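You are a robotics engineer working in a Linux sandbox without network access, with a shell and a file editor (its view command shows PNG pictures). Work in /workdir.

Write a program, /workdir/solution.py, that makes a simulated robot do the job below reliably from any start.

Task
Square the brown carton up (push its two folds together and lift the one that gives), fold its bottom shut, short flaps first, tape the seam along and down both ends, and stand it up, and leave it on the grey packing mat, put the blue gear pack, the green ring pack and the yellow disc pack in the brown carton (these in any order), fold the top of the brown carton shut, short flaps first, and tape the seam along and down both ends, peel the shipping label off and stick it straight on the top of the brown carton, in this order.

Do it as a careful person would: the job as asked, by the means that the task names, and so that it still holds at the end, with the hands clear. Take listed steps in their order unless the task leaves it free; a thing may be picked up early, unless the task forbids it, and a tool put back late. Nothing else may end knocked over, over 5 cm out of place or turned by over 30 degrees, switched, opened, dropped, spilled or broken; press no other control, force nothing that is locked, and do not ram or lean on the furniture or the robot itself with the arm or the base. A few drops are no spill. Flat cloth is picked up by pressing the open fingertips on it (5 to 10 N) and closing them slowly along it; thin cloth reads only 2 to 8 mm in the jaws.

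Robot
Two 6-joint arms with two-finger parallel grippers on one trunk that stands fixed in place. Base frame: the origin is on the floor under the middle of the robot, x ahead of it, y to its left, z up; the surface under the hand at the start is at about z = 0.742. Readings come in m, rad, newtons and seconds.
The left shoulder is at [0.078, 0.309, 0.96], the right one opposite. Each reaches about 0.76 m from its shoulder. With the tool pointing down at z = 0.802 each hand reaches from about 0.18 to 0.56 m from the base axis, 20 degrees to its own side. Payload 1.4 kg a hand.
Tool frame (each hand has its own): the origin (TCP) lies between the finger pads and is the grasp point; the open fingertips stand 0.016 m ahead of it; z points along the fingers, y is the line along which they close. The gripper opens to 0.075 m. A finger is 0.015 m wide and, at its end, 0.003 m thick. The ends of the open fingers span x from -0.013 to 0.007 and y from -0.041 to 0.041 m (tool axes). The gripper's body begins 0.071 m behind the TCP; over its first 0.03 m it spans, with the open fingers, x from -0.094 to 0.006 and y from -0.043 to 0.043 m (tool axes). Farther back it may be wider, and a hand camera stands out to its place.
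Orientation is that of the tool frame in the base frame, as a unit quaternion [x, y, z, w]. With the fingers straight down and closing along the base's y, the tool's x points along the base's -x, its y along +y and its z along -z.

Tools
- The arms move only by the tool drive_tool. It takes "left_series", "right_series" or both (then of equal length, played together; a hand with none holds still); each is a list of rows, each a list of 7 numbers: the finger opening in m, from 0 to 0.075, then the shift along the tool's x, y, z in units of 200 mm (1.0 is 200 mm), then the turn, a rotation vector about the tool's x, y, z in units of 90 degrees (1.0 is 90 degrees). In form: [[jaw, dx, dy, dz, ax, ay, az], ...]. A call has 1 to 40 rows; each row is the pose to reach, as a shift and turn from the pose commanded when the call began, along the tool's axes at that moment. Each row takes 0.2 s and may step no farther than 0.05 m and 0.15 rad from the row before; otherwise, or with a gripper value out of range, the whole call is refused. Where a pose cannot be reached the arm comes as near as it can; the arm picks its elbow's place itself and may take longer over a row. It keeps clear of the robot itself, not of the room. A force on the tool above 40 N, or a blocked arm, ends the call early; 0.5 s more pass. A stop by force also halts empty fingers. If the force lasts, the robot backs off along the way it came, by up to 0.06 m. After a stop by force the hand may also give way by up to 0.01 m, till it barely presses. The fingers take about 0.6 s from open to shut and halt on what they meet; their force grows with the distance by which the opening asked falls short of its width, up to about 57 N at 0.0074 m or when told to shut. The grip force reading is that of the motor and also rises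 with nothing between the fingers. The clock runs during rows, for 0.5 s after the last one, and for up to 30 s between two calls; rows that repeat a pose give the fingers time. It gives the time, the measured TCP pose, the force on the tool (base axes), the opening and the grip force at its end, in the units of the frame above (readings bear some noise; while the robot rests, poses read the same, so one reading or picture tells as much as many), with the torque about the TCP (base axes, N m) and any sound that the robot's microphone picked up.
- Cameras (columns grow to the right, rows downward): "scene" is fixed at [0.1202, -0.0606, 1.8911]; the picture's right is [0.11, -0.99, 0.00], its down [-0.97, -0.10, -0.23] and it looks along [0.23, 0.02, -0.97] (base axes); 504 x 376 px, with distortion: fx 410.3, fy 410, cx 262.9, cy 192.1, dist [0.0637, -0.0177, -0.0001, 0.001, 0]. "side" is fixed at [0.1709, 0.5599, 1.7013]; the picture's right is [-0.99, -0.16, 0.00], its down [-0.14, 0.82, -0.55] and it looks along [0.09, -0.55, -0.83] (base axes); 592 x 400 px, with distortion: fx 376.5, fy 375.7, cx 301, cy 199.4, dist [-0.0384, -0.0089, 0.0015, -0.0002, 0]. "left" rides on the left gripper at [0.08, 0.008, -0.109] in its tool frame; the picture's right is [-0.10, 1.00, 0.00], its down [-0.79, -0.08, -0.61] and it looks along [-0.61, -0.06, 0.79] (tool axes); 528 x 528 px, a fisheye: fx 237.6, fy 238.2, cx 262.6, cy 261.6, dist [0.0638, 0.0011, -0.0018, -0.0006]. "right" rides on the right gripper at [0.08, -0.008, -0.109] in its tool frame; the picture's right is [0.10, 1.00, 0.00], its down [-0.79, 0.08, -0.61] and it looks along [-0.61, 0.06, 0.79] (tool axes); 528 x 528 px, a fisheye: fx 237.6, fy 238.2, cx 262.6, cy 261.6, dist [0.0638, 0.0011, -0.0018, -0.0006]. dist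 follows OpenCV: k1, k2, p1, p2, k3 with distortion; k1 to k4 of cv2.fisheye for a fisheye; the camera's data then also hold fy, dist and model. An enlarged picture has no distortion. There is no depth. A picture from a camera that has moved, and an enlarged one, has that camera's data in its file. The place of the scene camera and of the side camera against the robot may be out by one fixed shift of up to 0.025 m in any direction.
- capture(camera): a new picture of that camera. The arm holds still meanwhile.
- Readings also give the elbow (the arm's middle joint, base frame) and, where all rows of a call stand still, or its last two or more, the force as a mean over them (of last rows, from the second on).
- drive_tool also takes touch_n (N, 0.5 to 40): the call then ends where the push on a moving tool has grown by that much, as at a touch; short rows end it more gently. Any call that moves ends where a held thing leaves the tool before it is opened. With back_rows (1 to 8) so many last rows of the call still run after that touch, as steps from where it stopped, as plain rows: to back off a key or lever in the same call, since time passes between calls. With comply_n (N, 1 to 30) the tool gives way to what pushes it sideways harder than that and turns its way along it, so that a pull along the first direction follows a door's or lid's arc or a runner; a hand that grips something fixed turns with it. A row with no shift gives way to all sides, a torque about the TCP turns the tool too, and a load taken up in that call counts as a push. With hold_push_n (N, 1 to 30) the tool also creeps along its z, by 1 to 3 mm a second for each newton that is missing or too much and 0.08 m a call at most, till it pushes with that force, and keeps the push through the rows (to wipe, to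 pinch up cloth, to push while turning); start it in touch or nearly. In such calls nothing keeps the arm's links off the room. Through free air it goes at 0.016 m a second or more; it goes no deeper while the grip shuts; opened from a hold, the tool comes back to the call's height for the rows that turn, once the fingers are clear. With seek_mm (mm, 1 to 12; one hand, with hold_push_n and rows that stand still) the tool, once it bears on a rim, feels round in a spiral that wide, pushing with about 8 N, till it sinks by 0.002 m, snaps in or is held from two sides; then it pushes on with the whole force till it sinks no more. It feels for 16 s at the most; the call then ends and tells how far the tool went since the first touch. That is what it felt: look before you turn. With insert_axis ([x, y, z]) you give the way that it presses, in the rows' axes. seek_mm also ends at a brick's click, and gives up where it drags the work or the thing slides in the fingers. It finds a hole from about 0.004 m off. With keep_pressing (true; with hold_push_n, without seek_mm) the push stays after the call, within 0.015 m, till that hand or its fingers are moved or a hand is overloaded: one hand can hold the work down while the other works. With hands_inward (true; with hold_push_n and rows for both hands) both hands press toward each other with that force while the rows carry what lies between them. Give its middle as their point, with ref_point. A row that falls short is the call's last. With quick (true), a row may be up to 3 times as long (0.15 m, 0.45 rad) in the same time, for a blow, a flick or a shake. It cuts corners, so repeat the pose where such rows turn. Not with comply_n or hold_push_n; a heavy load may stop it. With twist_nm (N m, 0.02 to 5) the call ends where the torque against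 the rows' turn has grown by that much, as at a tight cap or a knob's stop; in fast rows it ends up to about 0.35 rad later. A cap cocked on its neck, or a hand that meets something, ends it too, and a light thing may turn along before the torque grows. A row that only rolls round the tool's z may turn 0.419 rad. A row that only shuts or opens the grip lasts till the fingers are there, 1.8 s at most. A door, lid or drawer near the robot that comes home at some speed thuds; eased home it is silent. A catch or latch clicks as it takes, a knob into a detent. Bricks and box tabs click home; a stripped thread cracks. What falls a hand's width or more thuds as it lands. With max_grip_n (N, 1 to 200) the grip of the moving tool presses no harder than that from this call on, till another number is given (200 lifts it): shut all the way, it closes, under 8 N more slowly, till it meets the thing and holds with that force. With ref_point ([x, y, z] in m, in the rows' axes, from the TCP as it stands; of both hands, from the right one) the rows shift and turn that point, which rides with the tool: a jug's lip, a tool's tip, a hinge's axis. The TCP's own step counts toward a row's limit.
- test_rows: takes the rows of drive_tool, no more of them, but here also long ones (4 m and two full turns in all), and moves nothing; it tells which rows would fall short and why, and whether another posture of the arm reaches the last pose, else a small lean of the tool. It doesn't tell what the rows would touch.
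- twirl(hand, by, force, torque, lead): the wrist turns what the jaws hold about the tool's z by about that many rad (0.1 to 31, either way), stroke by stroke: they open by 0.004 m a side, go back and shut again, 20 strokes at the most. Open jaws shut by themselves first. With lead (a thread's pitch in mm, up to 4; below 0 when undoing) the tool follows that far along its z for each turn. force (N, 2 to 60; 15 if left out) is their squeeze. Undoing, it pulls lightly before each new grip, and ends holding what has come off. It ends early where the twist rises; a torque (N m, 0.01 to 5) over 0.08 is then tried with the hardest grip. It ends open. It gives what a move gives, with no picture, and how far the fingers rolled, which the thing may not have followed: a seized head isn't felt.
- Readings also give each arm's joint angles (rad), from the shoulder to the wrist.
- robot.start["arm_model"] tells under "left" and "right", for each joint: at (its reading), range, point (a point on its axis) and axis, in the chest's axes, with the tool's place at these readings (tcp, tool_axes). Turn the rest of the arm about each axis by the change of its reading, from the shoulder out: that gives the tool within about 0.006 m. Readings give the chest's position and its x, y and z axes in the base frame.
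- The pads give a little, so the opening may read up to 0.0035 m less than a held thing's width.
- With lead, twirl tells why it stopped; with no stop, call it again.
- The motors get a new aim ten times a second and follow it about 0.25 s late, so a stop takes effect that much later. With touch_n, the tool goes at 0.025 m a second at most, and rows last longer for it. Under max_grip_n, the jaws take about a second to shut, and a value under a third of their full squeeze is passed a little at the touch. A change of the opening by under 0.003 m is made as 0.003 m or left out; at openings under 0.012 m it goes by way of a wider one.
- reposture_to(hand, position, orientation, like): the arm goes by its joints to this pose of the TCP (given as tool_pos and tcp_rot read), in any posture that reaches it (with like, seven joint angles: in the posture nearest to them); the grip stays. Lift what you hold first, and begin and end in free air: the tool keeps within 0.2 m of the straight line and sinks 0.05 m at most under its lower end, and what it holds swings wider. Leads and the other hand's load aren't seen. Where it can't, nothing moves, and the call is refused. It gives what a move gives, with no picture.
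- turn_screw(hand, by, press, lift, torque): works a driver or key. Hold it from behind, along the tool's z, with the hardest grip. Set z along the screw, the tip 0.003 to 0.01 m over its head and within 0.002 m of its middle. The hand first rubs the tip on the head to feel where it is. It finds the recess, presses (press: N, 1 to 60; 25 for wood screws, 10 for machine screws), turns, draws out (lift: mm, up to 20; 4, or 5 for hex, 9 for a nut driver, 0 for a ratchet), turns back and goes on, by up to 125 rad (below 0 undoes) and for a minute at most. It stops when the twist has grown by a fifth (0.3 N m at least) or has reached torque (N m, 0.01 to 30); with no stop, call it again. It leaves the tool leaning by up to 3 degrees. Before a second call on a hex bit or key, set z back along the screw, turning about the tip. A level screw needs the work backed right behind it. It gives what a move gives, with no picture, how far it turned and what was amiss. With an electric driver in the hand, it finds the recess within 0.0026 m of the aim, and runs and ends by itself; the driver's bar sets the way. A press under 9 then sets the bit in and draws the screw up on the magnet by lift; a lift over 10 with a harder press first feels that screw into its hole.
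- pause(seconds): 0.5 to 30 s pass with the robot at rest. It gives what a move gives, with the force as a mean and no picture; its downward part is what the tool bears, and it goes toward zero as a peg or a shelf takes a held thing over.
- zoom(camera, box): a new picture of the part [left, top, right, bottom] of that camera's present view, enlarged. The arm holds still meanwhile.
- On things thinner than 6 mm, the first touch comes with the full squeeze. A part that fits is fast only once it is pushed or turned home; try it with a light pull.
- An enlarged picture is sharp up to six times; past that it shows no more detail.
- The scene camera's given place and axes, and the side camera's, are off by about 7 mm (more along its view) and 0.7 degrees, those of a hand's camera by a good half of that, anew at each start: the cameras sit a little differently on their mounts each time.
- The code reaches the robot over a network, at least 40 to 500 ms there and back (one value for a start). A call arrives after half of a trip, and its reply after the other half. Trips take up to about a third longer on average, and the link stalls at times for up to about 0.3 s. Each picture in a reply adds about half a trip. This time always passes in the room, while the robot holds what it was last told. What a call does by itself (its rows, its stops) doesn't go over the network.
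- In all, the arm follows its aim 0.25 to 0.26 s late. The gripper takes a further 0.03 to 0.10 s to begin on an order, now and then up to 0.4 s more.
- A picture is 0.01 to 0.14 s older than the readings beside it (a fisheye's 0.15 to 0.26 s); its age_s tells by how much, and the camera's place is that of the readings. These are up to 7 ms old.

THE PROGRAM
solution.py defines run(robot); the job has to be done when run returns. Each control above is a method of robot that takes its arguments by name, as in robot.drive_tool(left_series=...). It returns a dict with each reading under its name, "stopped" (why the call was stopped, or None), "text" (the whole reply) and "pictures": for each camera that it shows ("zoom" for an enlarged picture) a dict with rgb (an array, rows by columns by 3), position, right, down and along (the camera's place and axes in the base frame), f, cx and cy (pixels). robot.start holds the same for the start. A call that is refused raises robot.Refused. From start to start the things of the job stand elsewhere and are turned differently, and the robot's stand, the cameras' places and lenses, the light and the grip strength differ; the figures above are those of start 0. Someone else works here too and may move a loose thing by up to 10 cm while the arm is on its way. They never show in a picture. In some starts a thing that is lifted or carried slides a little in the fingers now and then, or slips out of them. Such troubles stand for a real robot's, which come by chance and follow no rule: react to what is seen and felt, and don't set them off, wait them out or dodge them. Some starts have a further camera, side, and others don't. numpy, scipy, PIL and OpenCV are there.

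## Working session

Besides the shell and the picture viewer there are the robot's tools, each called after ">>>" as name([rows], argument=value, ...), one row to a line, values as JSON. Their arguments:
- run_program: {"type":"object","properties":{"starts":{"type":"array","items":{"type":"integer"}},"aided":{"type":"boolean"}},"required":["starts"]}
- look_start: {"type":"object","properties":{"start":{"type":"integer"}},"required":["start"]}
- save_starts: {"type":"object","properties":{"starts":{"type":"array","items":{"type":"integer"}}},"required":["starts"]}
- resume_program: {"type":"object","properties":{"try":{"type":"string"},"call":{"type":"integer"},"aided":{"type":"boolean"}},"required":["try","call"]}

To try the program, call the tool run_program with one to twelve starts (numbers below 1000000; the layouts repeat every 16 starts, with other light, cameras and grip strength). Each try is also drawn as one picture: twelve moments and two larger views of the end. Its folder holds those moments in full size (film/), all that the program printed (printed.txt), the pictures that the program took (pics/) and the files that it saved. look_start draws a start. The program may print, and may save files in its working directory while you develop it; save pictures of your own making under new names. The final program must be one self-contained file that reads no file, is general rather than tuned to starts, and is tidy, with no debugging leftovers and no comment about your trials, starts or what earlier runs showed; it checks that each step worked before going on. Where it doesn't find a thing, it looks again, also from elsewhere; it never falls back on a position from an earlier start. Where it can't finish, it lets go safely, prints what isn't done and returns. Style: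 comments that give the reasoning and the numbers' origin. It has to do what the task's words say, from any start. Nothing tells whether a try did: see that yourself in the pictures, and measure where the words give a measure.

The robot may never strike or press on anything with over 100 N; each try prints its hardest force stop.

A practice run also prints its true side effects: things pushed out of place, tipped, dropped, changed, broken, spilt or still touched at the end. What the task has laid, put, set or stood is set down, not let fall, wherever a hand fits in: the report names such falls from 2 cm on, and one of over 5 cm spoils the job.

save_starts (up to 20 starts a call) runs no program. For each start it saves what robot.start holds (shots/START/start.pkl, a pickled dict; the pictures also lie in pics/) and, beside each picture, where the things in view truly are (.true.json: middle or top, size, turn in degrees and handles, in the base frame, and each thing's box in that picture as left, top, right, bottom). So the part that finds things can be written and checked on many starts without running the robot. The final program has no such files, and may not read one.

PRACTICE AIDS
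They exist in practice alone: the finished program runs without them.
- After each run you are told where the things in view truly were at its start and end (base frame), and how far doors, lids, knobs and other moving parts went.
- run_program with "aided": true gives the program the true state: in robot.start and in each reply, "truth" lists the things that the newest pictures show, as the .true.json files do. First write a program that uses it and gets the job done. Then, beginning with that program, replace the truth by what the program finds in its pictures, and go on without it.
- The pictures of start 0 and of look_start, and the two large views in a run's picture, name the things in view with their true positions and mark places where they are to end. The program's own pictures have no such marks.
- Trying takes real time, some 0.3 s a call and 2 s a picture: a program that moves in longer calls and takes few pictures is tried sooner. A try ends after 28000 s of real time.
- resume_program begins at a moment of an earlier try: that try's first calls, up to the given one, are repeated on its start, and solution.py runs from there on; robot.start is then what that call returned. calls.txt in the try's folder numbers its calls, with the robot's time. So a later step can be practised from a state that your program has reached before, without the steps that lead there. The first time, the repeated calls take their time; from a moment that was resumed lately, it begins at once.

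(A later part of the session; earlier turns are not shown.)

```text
truly, at the end (base frame, m): brown carton middle [0.583, -0.2, 0.794], turned -83.0 degrees; grey packing mat top [0.585, -0.3, 0.742], turned -90.0 degrees; blue gear pack middle [0.503, -0.214, 0.763], turned 96.0 degrees; brown carton inside top [0.507, -0.21, 0.75], turned -83.0 degrees; green ring pack middle [0.558, -0.208, 0.764], turned -83.0 degrees; yellow disc pack middle [0.497, -0.219, 0.791], turned -174.0 degrees; shipping label middle [0.747, 0.015, 0.815], turned -85.0 degrees; brown carton left top flap middle [0.5, -0.14, 0.84], turned to 91.0 degrees (shut 90.0, open 0.0); brown carton front top flap middle [0.546, -0.205, 0.849], turned to 83.6 degrees (shut 90.0, open 0.0); red tape gun middle [0.527, -0.425, 0.904], turned 112.0 degrees; brown carton back top flap middle [0.469, -0.221, 0.848], turned to 85.5 degrees (shut 90.0, open 0.0); brown carton left wall middle [0.494, -0.102, 0.794], turned to 87.4 degrees (shut 90.0, open 0.0); brown carton left bottom flap middle [0.5, -0.14, 0.747], turned to 89.7 degrees (shut 90.0, open 0.0); brown carton back wall middle [0.432, -0.225, 0.794], turned to 92.6 degrees (shut 90.0, open 0.0); brown carton right top flap middle [0.515, -0.286, 0.838], turned to 94.1 degrees (shut 90.0, open 0.0); brown carton front bottom flap middle [0.545, -0.205, 0.744], turned to 90.0 degrees (shut 90.0, open 0.0)
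truly, parts that move: brown carton left bottom flap turns from 90 (shut) to 0 (open) degrees: 0 at the start, -0.2 to 172 on the way, 89.7 at the end; brown carton front bottom flap turns from 90 (shut) to 0 (open) degrees: 0 at the start, -4.8 to 90.4 on the way, 90 at the end; brown carton left wall turns from 90 (shut) to 0 (open) degrees: 2 at the start, 2 to 135 on the way, 87.4 at the end; brown carton back bottom flap turns from 90 (shut) to 0 (open) degrees: 0 at the start, -16.2 to 90.4 on the way, 90 at the end; brown carton left top flap turns from 90 (shut) to 0 (open) degrees: 0 at the start, -9.2 to 172 on the way, 91 at the end; brown carton right bottom flap turns from 90 (shut) to 0 (open) degrees: -0 at the start, -0.7 to 172 on the way, 89.7 at the end; brown carton front top flap turns from 90 (shut) to 0 (open) degrees: 0 at the start, -23.1 to 90.3 on the way, 83.6 at the end; brown carton back wall turns from 90 (shut) to 0 (open) degrees: 178 at the start, 45 to 178 on the way, 92.6 at the end
816 'tape the top': a move was cut short (stopped in row 3 (left hand): the arm was blocked (hand on something outside); the command
865 'tape the top': a move was cut short (stopped in row 3 (left hand): the arm was blocked (hand on something outside); the command
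916 'tape the top': a move was cut short (stopped in row 3 (left hand): the arm was blocked (hand on something outside); the command
965 'tape the top': a move was cut short (stopped in row 3 (left hand): the arm was blocked (hand on something outside); the command
1018 'tape the top': a move was cut short (stopped in row 3 (left hand): the arm was blocked (hand on something outside); the command
1068 'tape the top': a move was cut short (stopped in row 3 (left hand): the arm was blocked (hand on something outside); the command
1117 'tape the top': a move was cut short (stopped in row 3 (left hand): the arm was blocked (hand on something outside); the command
1117 END troubles
1117 END real 3060 cpu 76

start 58: the program ran to its end; ended at 1497 s after 783 calls; force stops 0; side effects: none; picture: runs/105_start58/film.png
truly, at the start (base frame, m): brown carton middle [0.504, -0.13, 0.744], turned -92.0 degrees; grey packing mat top [0.485, -0.15, 0.742], turned -90.0 degrees; blue gear pack middle [0.482, 0.146, 0.754], turned -116.0 degrees; brown carton inside top [0.46, -0.128, 0.82], turned -92.0 degrees; green ring pack middle [0.344, 0.148, 0.755], turned -24.0 degrees; yellow disc pack middle [0.433, 0.242, 0.754], turned -89.0 degrees; shipping label middle [0.655, 0.084, 0.815], turned -103.0 degrees; brown carton left bottom flap middle [0.421, -0.092, 0.75], turned to 0.0 degrees (shut 90.0, open 0.0); brown carton front bottom flap middle [0.416, -0.127, 0.744], turned to 0.0 degrees (shut 90.0, open 0.0); brown carton back bottom flap middle [0.409, -0.276, 0.753], turned to 0.0 degrees (shut 90.0, open 0.0); brown carton left wall middle [0.506, -0.095, 0.75], turned to 2.0 degrees (shut 90.0, open 0.0); brown carton back wall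 middle [0.498, -0.28, 0.753], turned to 178.0 degrees (shut 90.0, open 0.0); brown carton left top flap middle [0.591, -0.099, 0.75], turned to 0.0 degrees (shut 90.0, open 0.0); brown carton front top flap middle [0.593, -0.134, 0.744], turned to 0.0 degrees (shut 90.0, open 0.0); brown carton back top flap middle [0.587, -0.284, 0.753], turned to 0.0 degrees (shut 90.0, open 0.0)
truly, at the end (base frame, m): brown carton middle [0.51, -0.154, 0.794], turned -85.0 degrees; grey packing mat top [0.485, -0.15, 0.742], turned -90.0 degrees; blue gear pack middle [0.426, -0.162, 0.763], turned -85.0 degrees; brown carton inside top [0.434, -0.161, 0.75], turned -85.0 degrees; green ring pack middle [0.484, -0.159, 0.764], turned -86.0 degrees; yellow disc pack middle [0.428, -0.16, 0.791], turned 95.0 degrees; shipping label middle [0.473, -0.167, 0.847], turned -173.0 degrees; red tape gun middle [0.472, -0.491, 0.769], turned 10.0 degrees; brown carton right top flap middle [0.439, -0.238, 0.839], turned to 93.2 degrees (shut 90.0, open 0.0); brown carton right wall middle [0.444, -0.275, 0.794], turned to 87.4 degrees (shut 90.0, open 0.0); brown carton back top flap middle [0.396, -0.171, 0.845], turned to 90.2 degrees (shut 90.0, open 0.0); brown carton back wall middle [0.358, -0.174, 0.794], turned to 92.6 degrees (shut 90.0, open 0.0); brown carton front top flap middle [0.472, -0.157, 0.845], turned to 90.4 degrees (shut 90.0, open 0.0); brown carton back bottom flap middle [0.396, -0.171, 0.744], turned to 90.0 degrees (shut 90.0, open 0.0)
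truly, parts that move: brown carton left bottom flap turns from 90 (shut) to 0 (open) degrees: 0 at the start, 0 to 172 on the way, 89.7 at the end; brown carton front bottom flap turns from 90 (shut) to 0 (open) degrees: 0 at the start, -4.7 to 90.4 on the way, 90 at the end; brown carton back bottom flap turns from 90 (shut) to 0 (open) degrees: 0 at the start, -19.6 to 90.4 on the way, 90 at the end; brown carton left wall turns from 90 (shut) to 0 (open) degrees: 2 at the start, 2 to 135 on the way, 87.4 at the end; brown carton back wall turns from 90 (shut) to 0 (open) degrees: 178 at the start, 45 to 178 on the way, 92.6 at the end; brown carton left top flap turns from 90 (shut) to 0 (open) degrees: 0 at the start, -0.2 to 172 on the way, 94.3 at the end; brown carton front top flap turns from 90 (shut) to 0 (open) degrees: 0 at the start, -14.1 to 90.4 on the way, 90.4 at the end; brown carton back top flap turns from 90 (shut) to 0 (open) degrees: 0 at the start, 0 to 90.4 on the way, 90.2 at the end
783 The job is done.
783 END real 2249 cpu 64

start 59: the program ran to its end; ended at 1559 s after 801 calls; force stops 0; side effects: none; picture: runs/105_start59/film.png
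truly, at the start (base frame, m): brown carton middle [0.435, -0.175, 0.744], turned -90.0 degrees; grey packing mat top [0.435, -0.25, 0.742], turned -90.0 degrees; blue gear pack middle [0.463, 0.026, 0.754], turned 147.0 degrees; brown carton inside top [0.39, -0.175, 0.82], turned -90.0 degrees; green ring pack middle [0.295, 0.127, 0.755], turned 146.0 degrees; yellow disc pack middle [0.442, 0.16, 0.754], turned -160.0 degrees; shipping label middle [0.531, 0.06, 0.815], turned -90.0 degrees; brown carton left bottom flap middle [0.35, -0.14, 0.75], turned to 0.0 degrees (shut 90.0, open 0.0); brown carton front bottom flap middle [0.346, -0.175, 0.744], turned to 0.0 degrees (shut 90.0, open 0.0); brown carton left wall middle [0.435, -0.14, 0.75], turned to 2.0 degrees (shut 90.0, open 0.0); brown carton back bottom flap middle [0.346, -0.325, 0.753], turned to 0.0 degrees (shut 90.0, open 0.0); brown carton right bottom flap middle [0.35, -0.36, 0.746], turned to -0.0 degrees (shut 90.0, open 0.0); brown carton back wall middle [0.435, -0.325, 0.753], turned to 178.0 degrees (shut 90.0, open 0.0); brown carton left top flap middle [0.52, -0.14, 0.75], turned to 0.0 degrees (shut 90.0, open 0.0); brown carton front top flap middle [0.524, -0.175, 0.744], turned to 0.0 degrees (shut 90.0, open 0.0); brown carton back top flap middle [0.524, -0.325, 0.753], turned to 0.0 degrees (shut 90.0, open 0.0)
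truly, at the end (base frame, m): brown carton middle [0.514, -0.159, 0.794], turned -85.0 degrees; grey packing mat top [0.435, -0.25, 0.742], turned -90.0 degrees; blue gear pack middle [0.432, -0.17, 0.763], turned 94.0 degrees; brown carton inside top [0.438, -0.166, 0.75], turned -85.0 degrees; green ring pack middle [0.489, -0.164, 0.764], turned 95.0 degrees; yellow disc pack middle [0.431, -0.176, 0.791], turned -175.0 degrees; shipping label middle [0.399, -0.173, 0.847], turned -177.0 degrees; red tape gun middle [0.421, -0.591, 0.769], turned 9.0 degrees; brown carton right top flap middle [0.443, -0.243, 0.838], turned to 94.2 degrees (shut 90.0, open 0.0); brown carton right wall middle [0.447, -0.28, 0.794], turned to 87.4 degrees (shut 90.0, open 0.0); brown carton back top flap middle [0.4, -0.175, 0.845], turned to 90.4 degrees (shut 90.0, open 0.0); brown carton back wall middle [0.362, -0.179, 0.794], turned to 92.6 degrees (shut 90.0, open 0.0); brown carton right bottom flap middle [0.443, -0.242, 0.747], turned to 89.7 degrees (shut 90.0, open 0.0); brown carton front top flap middle [0.476, -0.162, 0.845], turned to 90.3 degrees (shut 90.0, open 0.0); brown carton back bottom flap middle [0.4, -0.175, 0.744], turned to 90.0 degrees (shut 90.0, open 0.0)
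truly, parts that move: brown carton left bottom flap turns from 90 (shut) to 0 (open) degrees: 0 at the start, 0 to 172 on the way, 89.7 at the end; brown carton front bottom flap turns from 90 (shut) to 0 (open) degrees: 0 at the start, -5.1 to 90.4 on the way, 90 at the end; brown carton left wall turns from 90 (shut) to 0 (open) degrees: 2 at the start, 2 to 135 on the way, 87.4 at the end; brown carton back bottom flap turns from 90 (shut) to 0 (open) degrees: 0 at the start, -18.4 to 90.4 on the way, 90 at the end; brown carton right bottom flap turns from 90 (shut) to 0 (open) degrees: -0 at the start, -2.7 to 172 on the way, 89.7 at the end; brown carton back wall turns from 90 (shut) to 0 (open) degrees: 178 at the start, 45 to 178 on the way, 92.6 at the end; brown carton left top flap turns from 90 (shut) to 0 (open) degrees: 0 at the start, 0 to 172 on the way, 92.4 at the end; brown carton front top flap turns from 90 (shut) to 0 (open) degrees: 0 at the start, -18.3 to 90.4 on the way, 90.3 at the end
384 'put the green pack in': the green pack is no longer where it was.
801 The job is done.
801 END real 2297 cpu 75

start 60: the program ran to its end; ended at 1336 s after 746 calls; force stops 0; side effects: none; picture: runs/105_start60/film.png
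truly, at the start (base frame, m): brown carton middle [0.498, -0.217, 0.744], turned -96.0 degrees; grey packing mat top [0.485, -0.25, 0.742], turned -90.0 degrees; blue gear pack middle [0.542, 0.076, 0.754], turned -101.0 degrees; brown carton inside top [0.454, -0.212, 0.82], turned -96.0 degrees; green ring pack middle [0.363, 0.034, 0.755], turned 170.0 degrees; yellow disc pack middle [0.438, 0.191, 0.754], turned 176.0 degrees; shipping label middle [0.657, -0.007, 0.815], turned -94.0 degrees; brown carton left bottom flap middle [0.417, -0.173, 0.75], turned to 0.0 degrees (shut 90.0, open 0.0); brown carton front bottom flap middle [0.41, -0.208, 0.744], turned to 0.0 degrees (shut 90.0, open 0.0); brown carton back bottom flap middle [0.395, -0.357, 0.753], turned to 0.0 degrees (shut 90.0, open 0.0); brown carton left wall middle [0.501, -0.182, 0.75], turned to 2.0 degrees (shut 90.0, open 0.0); brown carton right bottom flap middle [0.395, -0.393, 0.746], turned to -0.0 degrees (shut 90.0, open 0.0); brown carton back wall middle [0.483, -0.366, 0.753], turned to 178.0 degrees (shut 90.0, open 0.0); brown carton right wall middle [0.48, -0.401, 0.746], turned to 2.0 degrees (shut 90.0, open 0.0); brown carton left top flap middle [0.586, -0.19, 0.75], turned to 0.0 degrees (shut 90.0, open 0.0); brown carton front top flap middle [0.586, -0.226, 0.744], turned to 0.0 degrees (shut 90.0, open 0.0)
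truly, at the end (base frame, m): brown carton middle [0.512, -0.157, 0.794], turned -83.0 degrees; grey packing mat top [0.485, -0.25, 0.742], turned -90.0 degrees; blue gear pack middle [0.431, -0.17, 0.763], turned -83.0 degrees; brown carton inside top [0.436, -0.166, 0.75], turned -83.0 degrees; green ring pack middle [0.486, -0.162, 0.764], turned -83.0 degrees; shipping label middle [0.657, -0.007, 0.815], turned -94.0 degrees; red tape gun middle [0.558, -0.5, 0.77], turned 60.0 degrees; brown carton right wall middle [0.449, -0.28, 0.794], turned to 87.4 degrees (shut 90.0, open 0.0); brown carton right top flap middle [0.443, -0.242, 0.839], turned to 92.8 degrees (shut 90.0, open 0.0); brown carton right bottom flap middle [0.443, -0.242, 0.747], turned to 89.7 degrees (shut 90.0, open 0.0); brown carton back top flap middle [0.398, -0.177, 0.845], turned to 90.3 degrees (shut 90.0, open 0.0); brown carton back wall middle [0.36, -0.181, 0.794], turned to 92.6 degrees (shut 90.0, open 0.0); brown carton front top flap middle [0.474, -0.161, 0.845], turned to 90.4 degrees (shut 90.0, open 0.0); brown carton back bottom flap middle [0.398, -0.177, 0.744], turned to 90.0 degrees (shut 90.0, open 0.0); brown carton front bottom flap middle [0.474, -0.161, 0.744], turned to 90.0 degrees (shut 90.0, open 0.0)
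truly, parts that move: brown carton left bottom flap turns from 90 (shut) to 0 (open) degrees: 0 at the start, 0 to 172 on the way, 89.7 at the end; brown carton front bottom flap turns from 90 (shut) to 0 (open) degrees: 0 at the start, -4.6 to 90.4 on the way, 90 at the end; brown carton back bottom flap turns from 90 (shut) to 0 (open) degrees: 0 at the start, -17.6 to 90.4 on the way, 90 at the end; brown carton left wall turns from 90 (shut) to 0 (open) degrees: 2 at the start, 2 to 135 on the way, 87.4 at the end; brown carton right bottom flap turns from 90 (shut) to 0 (open) degrees: -0 at the start, -0 to 172 on the way, 89.7 at the end; brown carton back wall turns from 90 (shut) to 0 (open) degrees: 178 at the start, 45 to 178 on the way, 92.6 at the end; brown carton right wall turns from 90 (shut) to 0 (open) degrees: 2 at the start, 2 to 135 on the way, 87.4 at the end; brown carton left top flap turns from 90 (shut) to 0 (open) degrees: 0 at the start, 0 to 172 on the way, 93.7 at the end
697 'tape the top': a move was cut short (out of reach).
705 'tape the top': a move was cut short (stopped in row 35 (right hand): the held thing left the tool; the commanded pose is now th
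721 'put the gun back': the right hand has no room to move the gun.
728 'put the gun back': the right hand has no room to move the gun.
734 'put the gun back': the right hand has no room to move the gun.
740 'put the gun back': the right hand has no room to move the gun.
746 'put the gun back': the right hand has no room to move the gun.
746 END troubles
746 END real 2046 cpu 72

start 61: the program ran to its end; ended at 1483 s after 813 calls; force stops 0; side effects: none; picture: runs/105_start61/film.png
truly, at the start (base frame, m): brown carton middle [0.42, -0.147, 0.744], turned -59.0 degrees; grey packing mat top [0.485, -0.2, 0.742], turned -90.0 degrees; blue gear pack middle [0.314, 0.051, 0.754], turned -2.0 degrees; brown carton inside top [0.382, -0.17, 0.82], turned -59.0 degrees; green ring pack middle [0.345, 0.146, 0.755], turned 172.0 degrees; yellow disc pack middle [0.505, 0.108, 0.754], turned 177.0 degrees; shipping label middle [0.577, 0.144, 0.815], turned -62.0 degrees; brown carton left bottom flap middle [0.329, -0.161, 0.75], turned to 0.0 degrees (shut 90.0, open 0.0); brown carton front bottom flap middle [0.344, -0.193, 0.744], turned to 0.0 degrees (shut 90.0, open 0.0); brown carton left wall middle [0.402, -0.117, 0.75], turned to 2.0 degrees (shut 90.0, open 0.0); brown carton left top flap middle [0.475, -0.073, 0.75], turned to 0.0 degrees (shut 90.0, open 0.0); brown carton front top flap middle [0.496, -0.101, 0.744], turned to 0.0 degrees (shut 90.0, open 0.0); brown carton back bottom flap middle [0.422, -0.322, 0.753], turned to 0.0 degrees (shut 90.0, open 0.0); brown carton back wall middle [0.498, -0.276, 0.753], turned to 178.0 degrees (shut 90.0, open 0.0); brown carton back top flap middle [0.574, -0.23,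 0.753], turned to 0.0 degrees (shut 90.0, open 0.0)
truly, at the end (base frame, m): brown carton middle [0.513, -0.157, 0.794], turned -85.0 degrees; grey packing mat top [0.485, -0.2, 0.742], turned -90.0 degrees; blue gear pack middle [0.431, -0.172, 0.763], turned 95.0 degrees; brown carton inside top [0.437, -0.164, 0.75], turned -85.0 degrees; yellow disc pack middle [0.429, -0.163, 0.791], turned 95.0 degrees; shipping label middle [0.401, -0.173, 0.847], turned -172.0 degrees; red tape gun middle [0.472, -0.545, 0.769], turned 9.0 degrees; brown carton right top flap middle [0.442, -0.241, 0.838], turned to 94.4 degrees (shut 90.0, open 0.0); brown carton right wall middle [0.447, -0.278, 0.794], turned to 87.4 degrees (shut 90.0, open 0.0); brown carton back top flap middle [0.399, -0.174, 0.845], turned to 90.4 degrees (shut 90.0, open 0.0); brown carton back wall middle [0.361, -0.177, 0.794], turned to 92.6 degrees (shut 90.0, open 0.0); brown carton front top flap middle [0.475, -0.16, 0.845], turned to 90.3 degrees (shut 90.0, open 0.0); brown carton back bottom flap middle [0.399, -0.174, 0.744], turned to 90.0 degrees (shut 90.0, open 0.0)
truly, parts that move: brown carton left bottom flap turns from 90 (shut) to 0 (open) degrees: 0 at the start, -1.6 to 172 on the way, 89.7 at the end; brown carton front bottom flap turns from 90 (shut) to 0 (open) degrees: 0 at the start, -4.5 to 90.4 on the way, 90 at the end; brown carton left wall turns from 90 (shut) to 0 (open) degrees: 2 at the start, 2 to 135 on the way, 87.4 at the end; brown carton left top flap turns from 90 (shut) to 0 (open) degrees: 0 at the start, -0.1 to 172 on the way, 93.3 at the end; brown carton front top flap turns from 90 (shut) to 0 (open) degrees: 0 at the start, -15.2 to 90.4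 on the way, 90.3 at the end; brown carton back bottom flap turns from 90 (shut) to 0 (open) degrees: 0 at the start, -22.5 to 90.4 on the way, 90 at the end; brown carton back wall turns from 90 (shut) to 0 (open) degrees: 178 at the start, 45 to 178 on the way, 92.6 at the end; brown carton back top flap turns from 90 (shut) to 0 (open) degrees: 0 at the start, -0.4 to 90.4 on the way, 90.4 at the end
429 'put the blue pack in': a move was cut short (stopped in row 9 (right hand): the held thing left the tool; the commanded pose is
501 'put the yellow pack in': a move was cut short (stopped in row 6 (right hand): the held thing left the tool; the commanded pose 
813 The job is done.
813 END real 2292 cpu 65

start 62: the program ran to its end; ended at 1248 s after 647 calls; force stops 0; side effects: none; picture: runs/105_start62/film.png
truly, at the start (base frame, m): brown carton middle [0.341, -0.294, 0.744], turned -84.0 degrees; grey packing mat top [0.385, -0.3, 0.742], turned -90.0 degrees; blue gear pack middle [0.426, 0.098, 0.754], turned -161.0 degrees; brown carton inside top [0.296, -0.298, 0.82], turned -84.0 degrees; green ring pack middle [0.241, -0.043, 0.755], turned -4.0 degrees; yellow disc pack middle [0.315, 0.092, 0.754], turned 27.0 degrees; shipping label middle [0.527, -0.027, 0.815], turned -61.0 degrees; brown carton left bottom flap middle [0.253, -0.267, 0.75], turned to 0.0 degrees (shut 90.0, open 0.0); brown carton left wall middle [0.337, -0.259, 0.75], turned to 2.0 degrees (shut 90.0, open 0.0); brown carton front bottom flap middle [0.252, -0.303, 0.744], turned to 0.0 degrees (shut 90.0, open 0.0); brown carton left top flap middle [0.422, -0.25, 0.75], turned to 0.0 degrees (shut 90.0, open 0.0); brown carton front top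 flap middle [0.429, -0.285, 0.744], turned to 0.0 degrees (shut 90.0, open 0.0); brown carton back bottom flap middle [0.267, -0.452, 0.753], turned to 0.0 degrees (shut 90.0, open 0.0); brown carton back wall middle [0.356, -0.443, 0.753], turned to 178.0 degrees (shut 90.0, open 0.0); brown carton back top flap middle [0.444, -0.434, 0.753], turned to 0.0 degrees (shut 90.0, open 0.0); red tape gun middle [0.369, -0.641, 0.769], turned 10.0 degrees
truly, at the end (base frame, m): brown carton middle [0.521, -0.191, 0.794], turned -84.0 degrees; grey packing mat top [0.385, -0.3, 0.742], turned -90.0 degrees; blue gear pack middle [0.439, -0.199, 0.763], turned -84.0 degrees; brown carton inside top [0.445, -0.2, 0.75], turned -84.0 degrees; green ring pack middle [0.496, -0.194, 0.764], turned -84.0 degrees; yellow disc pack middle [0.437, -0.208, 0.791], turned 6.0 degrees; shipping label middle [0.527, -0.027, 0.815], turned -61.0 degrees; red tape gun middle [0.519, -0.849, 0.769], turned 74.0 degrees; marker pen middle [0.675, -0.82, 0.749], turned -62.0 degrees; green test sieve middle [0.415, 0.795, 0.756], turned -93.0 degrees
truly, parts that move: brown carton left bottom flap turns from 90 (shut) to 0 (open) degrees: 0 at the start, 0 to 172 on the way, 89.7 at the end; brown carton left wall turns from 90 (shut) to 0 (open) degrees: 2 at the start, 2 to 135.1 on the way, 88 at the end; brown carton front bottom flap turns from 90 (shut) to 0 (open) degrees: 0 at the start, -5.4 to 90.4 on the way, 90 at the end; brown carton left top flap turns from 90 (shut) to 0 (open) degrees: 0 at the start, 0 to 172 on the way, 92.6 at the end; brown carton front top flap turns from 90 (shut) to 0 (open) degrees: 0 at the start, -17.8 to 80 on the way, 39.9 at the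 end; brown carton back bottom flap turns from 90 (shut) to 0 (open) degrees: 0 at the start, -18.3 to 90.5 on the way, 90 at the end; brown carton back wall turns from 90 (shut) to 0 (open) degrees: 178 at the start, 45 to 178 on the way, 92 at the end; brown carton back top flap turns from 90 (shut) to 0 (open) degrees: 0 at the start, -9.9 to 80.3 on the way, 40.5 at the end
297 'tape the bottom': a move was cut short (stopped in row 5 (right hand): the held thing left the tool; the commanded pose is now 
594 'tape the top': the right hand has no room to move the gun.
615 'tape the top': the right hand has no room to move the gun.
623 'tape the top': the right hand has no room to move the gun.
631 'tape the top': the right hand has no room to move the gun.
639 'tape the top': the right hand has no room to move the gun.
647 'tape the top': the right hand has no room to move the gun.
647 END troubles
647 END real 1917 cpu 85

start 63: the program ran to its end; ended at 1736 s after 884 calls; force stops 0; side effects: none; picture: runs/105_start63/film.png
truly, at the start (base frame, m): brown carton middle [0.423, -0.194, 0.744], turned -117.0 degrees; grey packing mat top [0.385, -0.25, 0.742], turned -90.0 degrees; blue gear pack middle [0.421, 0.026, 0.754], turned -21.0 degrees; brown carton inside top [0.383, -0.174, 0.82], turned -117.0 degrees; green ring pack middle [0.493, 0.206, 0.755], turned 77.0 degrees; yellow disc pack middle [0.277, 0.13, 0.754], turned 139.0 degrees; shipping label middle [0.585, -0.022, 0.815], turned -65.0 degrees; brown carton front bottom flap middle [0.344, -0.154, 0.744], turned to 0.0 degrees (shut 90.0, open 0.0); brown carton back bottom flap middle [0.276, -0.288, 0.753], turned to 0.0 degrees (shut 90.0, open 0.0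); brown carton left bottom flap middle [0.363, -0.124, 0.75], turned to 0.0 degrees (shut 90.0, open 0.0); brown carton back wall middle [0.356, -0.328, 0.753], turned to 178.0 degrees (shut 90.0, open 0.0); brown carton left wall middle [0.439, -0.163, 0.75], turned to 2.0 degrees (shut 90.0, open 0.0); brown carton right bottom flap middle [0.264, -0.321, 0.746], turned to -0.0 degrees (shut 90.0, open 0.0); brown carton front top flap middle [0.503, -0.234, 0.744], turned to 0.0 degrees (shut 90.0, open 0.0); brown carton back top flap middle [0.435, -0.368, 0.753], turned to 0.0 degrees (shut 90.0, open 0.0); brown carton left top flap middle [0.515, -0.201, 0.75], turned to 0.0 degrees (shut 90.0, open 0.0)
truly, at the end (base frame, m): brown carton middle [0.511, -0.162, 0.794], turned -87.0 degrees; grey packing mat top [0.385, -0.25, 0.742], turned -90.0 degrees; blue gear pack middle [0.422, -0.176, 0.763], turned -87.0 degrees; brown carton inside top [0.434, -0.166, 0.75], turned -87.0 degrees; green ring pack middle [0.483, -0.167, 0.764], turned -86.0 degrees; yellow disc pack middle [0.423, -0.172, 0.791], turned -87.0 degrees; shipping label middle [0.572, -0.034, 0.74], turned -67.0 degrees; red tape gun middle [0.374, -0.592, 0.769], turned 11.0 degrees; brown carton right top flap middle [0.437, -0.243, 0.839], turned to 93.3 degrees (shut 90.0, open 0.0); brown carton right wall middle [0.44, -0.281, 0.794], turned to 87.4 degrees (shut 90.0, open 0.0); brown carton back top flap middle [0.396, -0.174, 0.845], turned to 90.1 degrees (shut 90.0, open 0.0); brown carton back wall middle [0.358, -0.176, 0.794], turned to 92.6 degrees (shut 90.0, open 0.0); brown carton front top flap middle [0.473, -0.164, 0.845], turned to 90.3 degrees (shut 90.0,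 open 0.0); brown carton back bottom flap middle [0.396, -0.174, 0.744], turned to 90.0 degrees (shut 90.0, open 0.0)
truly, parts that move: brown carton front bottom flap turns from 90 (shut) to 0 (open) degrees: 0 at the start, -4.4 to 90.4 on the way, 90 at the end; brown carton back bottom flap turns from 90 (shut) to 0 (open) degrees: 0 at the start, -22 to 90.4 on the way, 90 at the end; brown carton left bottom flap turns from 90 (shut) to 0 (open) degrees: 0 at the start, 0 to 172 on the way, 89.7 at the end; brown carton back wall turns from 90 (shut) to 0 (open) degrees: 178 at the start, 45 to 178 on the way, 92.6 at the end; brown carton left wall turns from 90 (shut) to 0 (open) degrees: 2 at the start, 2 to 135 on the way, 87.4 at the end; brown carton right bottom flap turns from 90 (shut) to 0 (open) degrees: -0 at the start, -1.4 to 172 on the way, 89.7 at the end; brown carton front top flap turns from 90 (shut) to 0 (open) degrees: 0 at the start, -21.2 to 90.4 on the way, 90.3 at the end; brown carton back top flap turns from 90 (shut) to 0 (open) degrees: 0 at the start, -4.7 to 90.4 on the way, 90.1 at the end
590 'tape the top': the tape doesn't take.
815 'stick the label on': the feeder is no longer where it was.
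837 'stick the label on': the right hand has no room to peel the label.
860 'stick the label on': the right hand has no room to peel the label.
876 'stick the label on': the right hand has no room to peel the label.
884 Not done: stick the label on; leave the carton on the mat
884 END real 2614 cpu 88
```

```bash
cd /workdir; cat prog/p7_tape.py
```

```text
# ---------------------------------------------------------------------------------------------------------
# The tape gun. It is drawn from right to left, with the right hand pointing forward and its camera on the side
# of the roll. The wrist can't take the gun that way as it lies at first, so it is turned on the table before.
# ---------------------------------------------------------------------------------------------------------
HANDLE_WIDTH, HANDLE_OPENING, ROLLER_RADIUS = 0.022, 0.06, 0.012
WORKING_GRIP = holding(vec(-0.045, HANDLE[1], -0.018), attitude(0, 10, 180))        # in the gun's frame


def can_take_gun(rig, gun):
    grip = gun.pose @ WORKING_GRIP
    return rig.freedom(rig.right, np.array([grip, poised(grip)]), HANDLE_OPENING, but=["gun"], beside=FAR_AWAY).min() > 0.4


def move_gun(rig, gun, home, to_home):
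    """Carries the gun home, or to a place near its home at which the working grip can be taken. One that has
    fallen far off or askew goes there bit by bit."""
    arm, start = rig.right, heading(gun.pose[:3, 0])

    def plan(option):
        near, share = option
        final = near == share == 1

        def make(x, y, yaw, tilt, along, depth, way_round):
            ends = place(gun.pose)[:2] * (1 - near) + near * place(home)[:2] + np.c_[x, y]
            goals = flat_pose(*ends.T, start + share * wrap(heading(home[:3, 0]) + yaw - start), gun.rest_z)
            grips = holding(np.c_[along, 0 * along + HANDLE[1], depth], attitude(0, tilt, 180 * (way_round > 0)))
            way = np.stack([gun.pose @ grips, goals @ grips, goals @ (WORKING_GRIP if final and not to_home else grips)], 1)
            # The gun itself has to lie clear of the rest, and in the end with its roll on the table and off the mat.
            rolls = carry(inverse(rig.mat), carry(goals, ROLL))
            gap = np.min([box_gaps(carry_spheres(goals, gun.spheres), box).min(1) for box in rig.obstacles(["gun", "table"])], 0)
            good = (gap > 0.03) & (rolls[:, 0] > -0.15) & ((rolls[:, 1] < -MAT_HALF[1] - 0.06) | (not final))
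            return only(good | (final and to_home), np.concatenate([way, poised(way)], 1)), goals

        ranges = [(-0.15, -0.02, 0.02), (-0.04, 0, 0.06), (15, 40, 80)]
        ranges = [(-0.012, 0, 0.012), (-0.012, 0, 0.012), (-8, 0, 8)] if to_home and final else ranges
        ranges += [(-60, 20, 60), (-0.11, -0.06, -0.045), (-0.019, -0.018, 0.002), (-1, -0.2, 1)]
        return rig.plan(arm, "move the gun", make, ranges, {0: {"touched": gun.boxes()[:8:2]}, **dict.fromkeys(range(1, 6), {})},
                        gap=HANDLE_OPENING, but=["gun"], beside=FAR_AWAY)

    way, goal = first_of(plan, [(1, 1), (1, 0.6), (1, 0.3), (0.5, 0.5), (0.5, 0.1)])
    pick_up(rig, arm, gun, way[0], HANDLE_OPENING, HANDLE_WIDTH)
    rig.travel(arm, hovering(goal, 0.04) @ inverse(arm.load))
    set_down(rig, arm, goal, HANDLE_OPENING)


class Taping:
    """The plan to lay one strip: up the right wall, along the seam and down the left wall. Places are those of the
    roller's axis, along the carton and up from its top. The gun's pitch is 0 with its handle level and ahead of
    the roller; the normals are the angles of the taped surface, from 0 at the right wall to 180 at the left one."""
    TAIL = 0.056

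    def __init__(self, rig, carton, light):
        self.rig, self.carton, self.arm, self.light = rig, carton, rig.right, light
        self.top = carton.pose @ pose(Z * (LONG_CREASE + THICK / 2))
        self.lead = np.zeros(3)     # by how much the aim leads the roller
        self.holding = False        # whether the left hand holds the flaps shut
        wall, on = LENGTH / 2 + THICK + ROLLER_RADIUS, ROLLER_RADIUS
        # Stretches of rows: along, up, the shares of the three pitches (first wall, top, last wall), normal, push.
        # The tape takes from 4 N on. The soft arm would shoot off a corner with that, so these are passed lightly.
        self.stretches = {
            "near": [(wall + 0.02, -self.TAIL, 1, 0, 0, 0, 0)],
            "wall": [(wall, up, 1, 0, 0, 0, 5.5) for up in (-self.TAIL, -0.04, -0.022, -0.009)],
            "corner": [(wall, -0.007, 1, 0, 0, 0, 0.5), (wall - 0.003, on, 0.9, 0.1, 0, 45, 0),
                       (0.102, on + 0.002, 0.8, 0.2, 0, 90, 0)],
            "first": [(a, on, 1 - u, u, 0, 90, 7.5) for a, u in ((0.1, 0.2), (0.085, 0.4), (0.065, 0.65), (0.045, 0.85))],
            "seam": [(a, on, 0, 1, 0, 90, 7) for a in np.linspace(0.02, -0.08, 5)] + [(-0.1, on, 0, 1, 0, 90, 5.5)],
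            "off": [(-0.106, on, 0, 1, 0, 90, 0.5), (-wall - 0.016, on, 0, 0.8, 0.2, 90, 0),
                    (-wall - 0.016, 0, 0, 0.3, 0.7, 135, 0), (-wall - 0.012, -0.011, 0, 0, 1, 180, 0)],
            "far": [(-wall, up, 0, 0, 1, 180, 5) for up in np.linspace(-0.011, -self.TAIL, 4)],
            "lift": [(-wall, -self.TAIL, 0, 0, 1, 180, 0), (-wall - 0.006, -self.TAIL - 0.006, 0, 0, 1, 180, 0)],
            # The roll keeps the blade from reaching the tape here. Drawn out by 0.095 m, the tape parts at the tail.
            "part": [(-wall - out, up - self.TAIL, 0, u, 1 - u, 180, 0) for out, up, u in (
                (0.04, 0, 0.2), (0.07, 0.015, 0.6), (0.09, 0.035, 1), (0.1, 0.06, 1), (0.1, 0.09, 1))]}
        # The flatter the gun stands at the last wall, the better; steeper, it leaves the left arm more room.
        options = list(itertools.product((0.3, 0.05), (-4, 2, 6, 10, 14), [True])) + [(0.05, -4, False)] * (not light)
        self.keys, self.pitches, self.hold, self.far_hold = first_of(self.plan, options)

    def tools(self, rows, pitches):
        rows = np.array(rows, float)
        R = turn(Y, pitches @ rows[:, 2:5].T) @ turn(X, 90)
        return self.top @ holding(np.c_[rows[:, 0], 0 * rows[:, 0], rows[:, 1]], R, ROLLER) @ inverse(self.arm.load)

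    def plan(self, option):
        """The gun's way, and the left hand's two holds beside it."""
        (enough, far, held), rig, shut = option, self.rig, self.carton.posed(front=90, back=90).boxes()
        rows = [self.stretches[name][-1] for name in ("near", "corner", "first", "seam", "off", "far", "part")]
        front, back = self.carton.angle("front"), self.carton.angle("back")
        over_edges = axes(self.top) @ (0, FLAP / 2 * (sind(front) - sind(back)), FLAP * cosd(min(front, back, 45)) + 0.02)

        def make_draw(*pitches):
            return self.tools(rows, np.transpose(pitches)), np.transpose(pitches)

        def make_hold(along, azimuth, tilt):
            # The open fingers press a long flap each, near the left end.
            R = attitude(azimuth, tilt)
            way = self.top @ holding(np.outer(along, X), R, leading(R, -Z) * (1, 0, 1))
            return np.stack([shifted(way, over_edges), way], 1), leading(R, -Z) * (1, 0, 1)

        def make_far_hold(along, across, azimuth, tilt, roll):
            # The hand reaches over the right one and presses on the top, so that the carton stands the roller.
            R = attitude(azimuth, tilt, roll)
            way = self.top @ holding(np.c_[along, across, 0 * along], R, leading(R, -Z))
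            return np.stack([hovering(way, 0.03), way], 1), leading(R, -Z)

        keys, pitches = rig.plan(self.arm, "draw the tape", make_draw, [(88, 100, 108), (50, 62, 75), far + vec(-4, 0, 3)],
                                 dict.fromkeys(range(7), {}), enough, but=["carton"], beside=FAR_AWAY, touched=shut)
        beside = self.arm.spheres(self.arm.joints(keys)[0])
        # The robot keeps the links apart by their commands, and that of the pressing left arm lies lower.
        beside[4:, HAND_SPHERES:ARM_SPHERES, 2] += 0.02 if self.light else 0.012
        far_hold = held and rig.plan(
            rig.left, "hold the carton", make_far_hold, [(-0.1, -0.04), (-0.066, 0.066), (-40, 50), (30, 75), (-70, 70)],
            {0: {}, 1: {}}, enough, gap=0, but=["carton"], beside=np.vstack(beside[4:6]), touched=shut[:4])
        hold = rig.plan(rig.left, "hold the flaps", make_hold, [(-0.09, -0.06, -0.04), (-20, 0, 35), (20, 35, 56)],
                        {0: {"gap": OPEN}, 1: {"gap": 0.022, "beside": np.vstack(beside[:3])}}, enough,
                        but=["carton"], beside=beside[0], touched=shut)
        return keys, pitches, hold, far_hold

    def reach(self, row, tolerance=None, harder=0):
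        """Draws the roller to a row, if need be again till it is within the tolerance. The arm is so soft that its
        push on the surface can be set outright, while along that the lag has to be worked off. Tells how far the
        surface has given way."""
        rig, arm, T = self.rig, self.arm, self.tools([row], self.pitches)[0]
        arm.point = carry(arm.load, ROLLER)
        normal = axes(self.top) @ turn(Y, -row[5]) @ X
        along = np.eye(3) - np.outer(normal, normal) * (row[6] > 0)
        ways, pushes = {}, {arm: -(row[6] + harder) * normal}
        if self.holding:        # the left hand takes up most of the push on the wall
            ways[rig.left] = rig.left.aim
            pushes[rig.left] = rig.left.bearable(np.clip(-0.75 * pushes[arm] @ self.top[:3, 0], 2, 4.5) * self.top[:3, 0] - 14 * Z)
        for _ in range(4 if tolerance else 1):
            rig.move({**ways, arm: shifted(T, along @ self.lead)}, pushes, step=0.008, least=2, rest=1)
            miss = carry(T, arm.point) - arm.where()
            self.lead = np.clip(along @ (self.lead + 0.6 * miss), -0.03, 0.03)
            taped(rig, self, '%.1f' % (row[6] + harder), T)  #dev
            if row[5] == 90 and row[6] > 0 and miss @ normal > 0.018:
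                raise Mishap("the roller has missed the carton")
            if norm(along @ miss) < (tolerance or 0):
                break
        if norm(along @ miss) > 0.045 and not rig.hears("snap"):
            raise Mishap("the gun is caught")
        return miss @ normal

    def roll(self, name, tolerance=0.012):
        """Goes through a stretch. Tape that takes is heard coming off the roll; if it isn't, the roller goes over
        the stretch again, harder. Tells whether it took."""
        rows = self.stretches[name]
        for harder in (0, 2):
            self.rig.heard = []
            for row in rows:
                given = self.reach(row, tolerance * (row is rows[-1] or row is rows[0] and harder > 0), harder)
            if name == "wall" and given > 0.006:        # the carton has slid
                self.top = self.top @ pose(-X * (given - 0.003))
            if rows[-1][6] < 4 or self.rig.hears("rip"):
                return True
            note('   no rip', name)  #dev
        return False

    def hold_shut(self):
        """The open left fingers land outside the edges of the long flaps and close in as these go down, since near
        their edges they take less force. The soft arm would slide off one of them, so its lag across the seam is
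        worked off on the way. It leans toward the roller, which spares its wrist."""
        rig, arm, (way, self.rig.left.point) = self.rig, self.rig.left, self.hold
        front, back = self.carton.angle("front"), self.carton.angle("back")
        rest, across, lead = min((front + back) / 2, 90), self.top[:3, 1], 0
        rig.travel(arm, way[0], OPEN)
        check_carton(rig, arm, self.carton)
        for jaw, angle in ((OPEN, rest - 6), (OPEN, 55), (0.056, 66), (0.04, 78), (0.028, 90)):
            height = (WIDTH - jaw) / 2 / math.tan(math.radians(max(angle, rest - 6)))
            T = shifted(way[1], height * Z + across * FLAP / 2 * (sind(front) - sind(back)) * min((90 - angle) / 50, 1))
            # A flap's force grows from where it rests to where it has been folded before; both take up to 13 N.
            arm.jaw, force = jaw, 13 * (np.clip((angle / rest - 1) / 0.85, 0, 1) if angle < 90 else 1)
            for _ in range(4):
                rig.move({arm: shifted(T, lead * across)}, {arm: arm.bearable(force * (0.17 * self.top[:3, 0] - Z))},
                         step=0.008, least=2, rest=1)
                miss = carry(T, arm.point) - arm.where()
                lead, force = lead + 0.7 * miss @ across, force + 1.5 * (miss[2] < -0.004)
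                held(rig, self, angle, miss, lead)  #dev
                if abs(miss @ across) < 0.003 and miss[2] > -0.004 or abs(miss @ across) > 0.018:
                    break
            if abs(miss @ across) > 0.009:
                raise Mishap("the fingers slide off the flaps")
        self.carton.form = self.carton.posed(front=49, back=49).form    # as they would spring back
        if miss[2] < -0.006:
            raise Mishap("the flaps don't go down")
        self.holding = True

    def begin(self):
        rig, carton, (left, right), (hold, _) = self.rig, self.carton, self.rig.arms, self.hold
        rig.travel(right, self.keys[0])
        self.hold_shut()
        watch(rig, left, level=1)  #dev
        see_held(rig, right)
        self.roll("near", 0.004)
        if not self.roll("wall"):
            raise Mishap("the tape doesn't take")
        self.roll("corner", 0.004)
        self.roll("first")
        rig.move({left: [hold[1], hovering(hold[1], 0.015), hovering(hold[1], 0.02) @ pose(-0.03 * Z)]},
                 {left: np.zeros((3, 3))}, least=2)
        carton.form, self.holding = carton.posed(front=90, back=90).form, False
        rig.park(left)

    def finish(self):
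        rig, left = self.rig, self.rig.left
        self.roll("seam", 0.007)
        self.roll("off", 0.005)
        see_held(rig, self.arm)
        if self.far_hold:
            hold, left.point = self.far_hold
            rig.travel(left, hold[0], 0)
            rig.move({left: hold[1]}, step=0.01)
            rig.move({left: hold[1]}, {left: left.bearable(-(11 if self.light else 5) * Z)}, least=3, rest=1)
        self.roll("far", 0.008)

    def part(self):
        rig, left = self.rig, self.rig.left
        self.roll("lift")
        if self.far_hold:
            rig.move({left: self.far_hold[0][::-1]}, {left: np.zeros((2, 3))}, least=2)
            rig.park(left)
        for row in self.stretches["part"]:
            self.reach(row)
            if rig.hears("snap"):
                break


def tape_lies(rig, carton):
    """Whether the strip shows all along the seam and on both end walls. It is 0.048 m wide, and more orange than the
    card beside it."""
    top, across = carton.pose @ pose(Z * (LONG_CREASE + THICK / 2)), np.arange(-0.064, 0.065, 0.004)
    for arm in rig.arms:
        outward = MIRROR[arm.name] * X
        track = np.vstack([np.outer((0.1, 0.07, 0.04, 0.01), outward),
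                           outward * (LENGTH / 2 + THICK) - np.outer((0.012, 0.022, 0.032), Z)])
        points = carry(top, track[:, None] + np.outer(across, Y))
        view = look_from(rig, arm, np.vstack(points), (0.2, 0.3), (30, 55), facing=axes(top) @ outward)
        tints = view.tint(view.sample(view.log, view.project(points))).sum(-1)
        contrast = np.median(tints[:, np.abs(across) < 0.014], 1) - np.median(tints[:, np.abs(across) > 0.038], 1)
        strip_seen(rig, carton, view, contrast, unit(place(view.frame) - points[5, 16]) @ axes(top))  #dev
        if contrast[:4].min() < 0.2 or np.median(contrast[4:]) < 0.045:
            return False
    return True
```

```bash
cd /workdir; for s in 50; do awk '/== fold the front bottom/{f=1} f' runs/105_start$s/log.txt | cut -c1-190 | head -90; done
```

```text
== fold the front bottom flap at call 230, t 416, real 611
  saw 233 gun 0.85 [375 -642 771] yaw 10.6 [] moved [2 -2 1] [-0.1 -0.2 1.1]
  saw 236 gun 0.71 [372 -640 771] yaw 9.5 [] moved [-4 1 -0] [-0.0 -0.0 -1.0]
  saw 243 gun 0.55 [47 -19 8] yaw -0.7 [] moved [-1 -1 1] [0.0 -0.1 -0.5]
    check 246 0.79 0.65 [-1 -1 1]
    h 247 35 [0 -2 -2] 2 [0 -0 -0] 
    h 248 55 [3 -0 -1] 2 [0 -1 -5] [359 -179 868] -81 t90 bbf=62 fbf=59 lbf=92 rbf=92 btf=1 ftf=1 ltf=4 rtf=0 rw=88
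    h 250 66 [4 -2 0] 3 [0 -2 -9] [360 -179 868] -81 t90 bbf=70 fbf=67 lbf=92 rbf=92 btf=1 ftf=1 ltf=4 rtf=0 rw=88
    h 252 78 [4 -1 -6] 4 [0 -2 -13] [358 -179 868] -81 t90 bbf=88 fbf=87 lbf=92 rbf=92 btf=1 ftf=2 ltf=4 rtf=0 rw=88
    h 254 90 [4 1 3] 3 [0 -2 -13] [361 -178 868] -81 t90 bbf=90 fbf=90 lbf=92 rbf=92 btf=1 ftf=-0 ltf=4 rtf=0 rw=88
   watch 256 l[-2 -5 3][0 1 17] bbf=90 fbf=90 lbf=92 rbf=92 btf=1 ftf=-0 ltf=4 rtf=0 bw=92 lw=88 rw=88
  saw 257 gun 0.60 [46 -20 9] yaw -0.6 [] moved [-1 -2 1] [-0.0 -0.1 0.1]
    258 0.0 [145 -56] [-6 -8 -9] [3 5 6]  
    259 0.0 [145 -56] [4 6 6] [1 1 2]  
    260 0.0 [145 -56] [-2 -4 -7] [2 4 6]  
    262 0.0 [145 -56] [4 4 6] [-0 2 3]  [361 -178 868] -81 t90 bbf=90 fbf=90 lbf=92 rbf=92 btf=1 ftf=-0 ltf=4 rtf=0 rw=88
    263 5.5 [125 -56] [4 -3 -5] [-0 3 5]  
    264 5.5 [125 -40] [4 1 -1] [-0 3 6] rip 
    265 5.5 [125 -22] [4 0 -0] [-0 3 6] rip 
    267 5.5 [125 -9] [3 1 -1] [-0 2 6] rip [362 -178 868] -81 t90 bbf=90 fbf=90 lbf=92 rbf=92 btf=1 ftf=-0 ltf=4 rtf=0 rw=88
    268 0.5 [125 -7] [-1 2 6] [0 1 3]  
    269 0.0 [122 12] [0 1 4] [-0 1 1]  
    270 0.0 [102 14] [-1 -0 -2] [0 1 2] rip 
    272 7.5 [100 12] [3 2 1] [-1 -0 0]  [362 -178 868] -81 t90 bbf=90 fbf=90 lbf=92 rbf=92 btf=1 ftf=-0 ltf=4 rtf=0 rw=88
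    273 7.5 [85 12] [6 2 2] [-5 -1 0]  
    274 7.5 [65 12] [-0 -2 3] [-5 -0 0] rip 
    275 7.5 [45 12] [2 -1 2] [-6 1 0] rip 
    279 7.0 [20 12] [-2 0 2] [-4 0 0] rip [361 -178 868] -81 t90 bbf=90 fbf=90 lbf=92 rbf=92 btf=3 ftf=-0 ltf=4 rtf=0 rw=87
    280 7.0 [-5 12] [1 -0 2] [-5 0 0] rip 
    281 7.0 [-30 12] [0 0 2] [-5 0 0] rip 
    282 7.0 [-55 12] [1 -1 1] [-5 1 0] rip 
    284 7.0 [-80 12] [0 -1 1] [-5 2 0] rip [361 -179 868] -81 t90 bbf=90 fbf=90 lbf=92 rbf=92 btf=3 ftf=-0 ltf=4 rtf=0 rw=87
    285 5.5 [-100 12] [-7 1 -1] [-1 1 0] rip 
    286 5.5 [-100 12] [-7 1 -2] [3 0 -0] rip 
    287 5.5 [-100 12] [-5 1 -1] [7 -0 -0] rip 
    289 0.5 [-106 12] [3 0 -1] [5 -0 -0]  [361 -179 868] -81 t90 bbf=90 fbf=90 lbf=92 rbf=92 btf=3 ftf=-0 ltf=3 rtf=0 rw=87
    290 0.0 [-141 12] [4 1 0] [3 -1 -0]  
    291 0.0 [-141 -0] [2 -1 -2] [2 -0 1]  
    292 0.0 [-137 -11] [3 -1 -4] [-0 0 4]  
    294 0.0 [-137 -11] [1 -2 -0] [-1 1 4]  [361 -179 868] -81 t90 bbf=90 fbf=90 lbf=92 rbf=92 btf=3 ftf=0 ltf=3 rtf=0 rw=87
  saw 295 gun 0.61 [47 -19 9] yaw -0.4 [] moved [1 1 0] [0.0 0.3 0.2]
    299 5.0 [-125 -11] [1 1 -4] [-0 1 6] rip 
    300 5.0 [-125 -26] [1 2 4] [0 -0 3] rip 
    301 5.0 [-125 -41] [2 -1 0] [-0 0 3] rip 
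   >> 302 ['right hand out of reach, approached as far as the arm can: row 1 (row 1: the arm would meet the other arm; short by 0.004 m and 0.0 rad)']
Trouble with the step 'tape the bottom': a move was cut short (out of reach).
   >> 308 ['heard: snap']
   >> 309 ['stopped in row 8 (right hand): the held thing left the tool; the commanded pose is now the measured one']
Trouble with the step 'tape the bottom': a move was cut short (stopped in row 8 (right hand): the held thing left the tool; the commanded pose is now the measured one).
  saw 318 carton 0.83 [440 -172 870] yaw -81.0 [88 92 90 92 91 0 -0 1 3] moved [-2 -2 1] [-0.5 -0.4 -0.9]
      err [0.6 0.4 2.2] -0.2 bbf=90 fbf=90 lbf=92 rbf=92 btf=3 ftf=0 ltf=3 rtf=0 bw=93 lw=87 rw=87
   fits [0.05 0.07]
   fits [0.05 0.07 0.37]
   fits [0.31 0.32]
   fits [0.31 0.32 0.31]
   fits [0.23 0.31]
   fits [0.23 0.31 0.50]
  saw 334 gun 0.50 [755 -461 768] yaw 164.1 [] moved [404 324 -1] [0.2 0.1 65.8]
   plan r move the gun -1.31 [-8 -1 42 -60 -46 1 226] 0:reach
   plan r move the gun -1.32 [-12 13 39 -60 -46 -4 263] 0:reach
   plan r move the gun -1.33 [-18 5 29 -60 -46 -5 79] 0:reach
   plan r move the gun -1.40 [-78 9 37 -60 -47 -18 106] 0:reach
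   plan r move the gun -1.41 [-150 -22 29 -60 -47 -18 50] 0:reach
Trouble with the step 'tape the bottom': the right hand has no room to move the gun.
   fits [0.10 0.13]
   fits [0.10 0.13 0.29]
   fits [0.30 0.32]
   fits [0.30 0.32 0.40]
   fits [0.32 0.32]
   fits [0.32 0.32 0.40]
Trouble with the step 'tape the bottom': the gun is not to be seen.
   fits [0.07 0.06]
   fits [0.07 0.06 0.35]
   fits [0.14 0.20]
   fits [0.14 0.20 0.48]
   fits [0.30 0.30]
   fits [0.30 0.30 0.32]
Trouble with the step 'tape the bottom': the gun is not to be seen.
   fits [0.05 0.06]
   fits [0.05 0.06 0.19]
   fits [0.36 0.26]
   fits [0.36 0.26 0.22]
   fits [0.32 0.22]
   fits [0.32 0.22 0.39]
Trouble with the step 'tape the bottom': the gun is not to be seen.
   fits [0.07 0.06]
   fits [0.07 0.06 0.36]
   fits [0.28 0.18]
   fits [0.28 0.18 0.34]
   fits [0.21 0.06]
```

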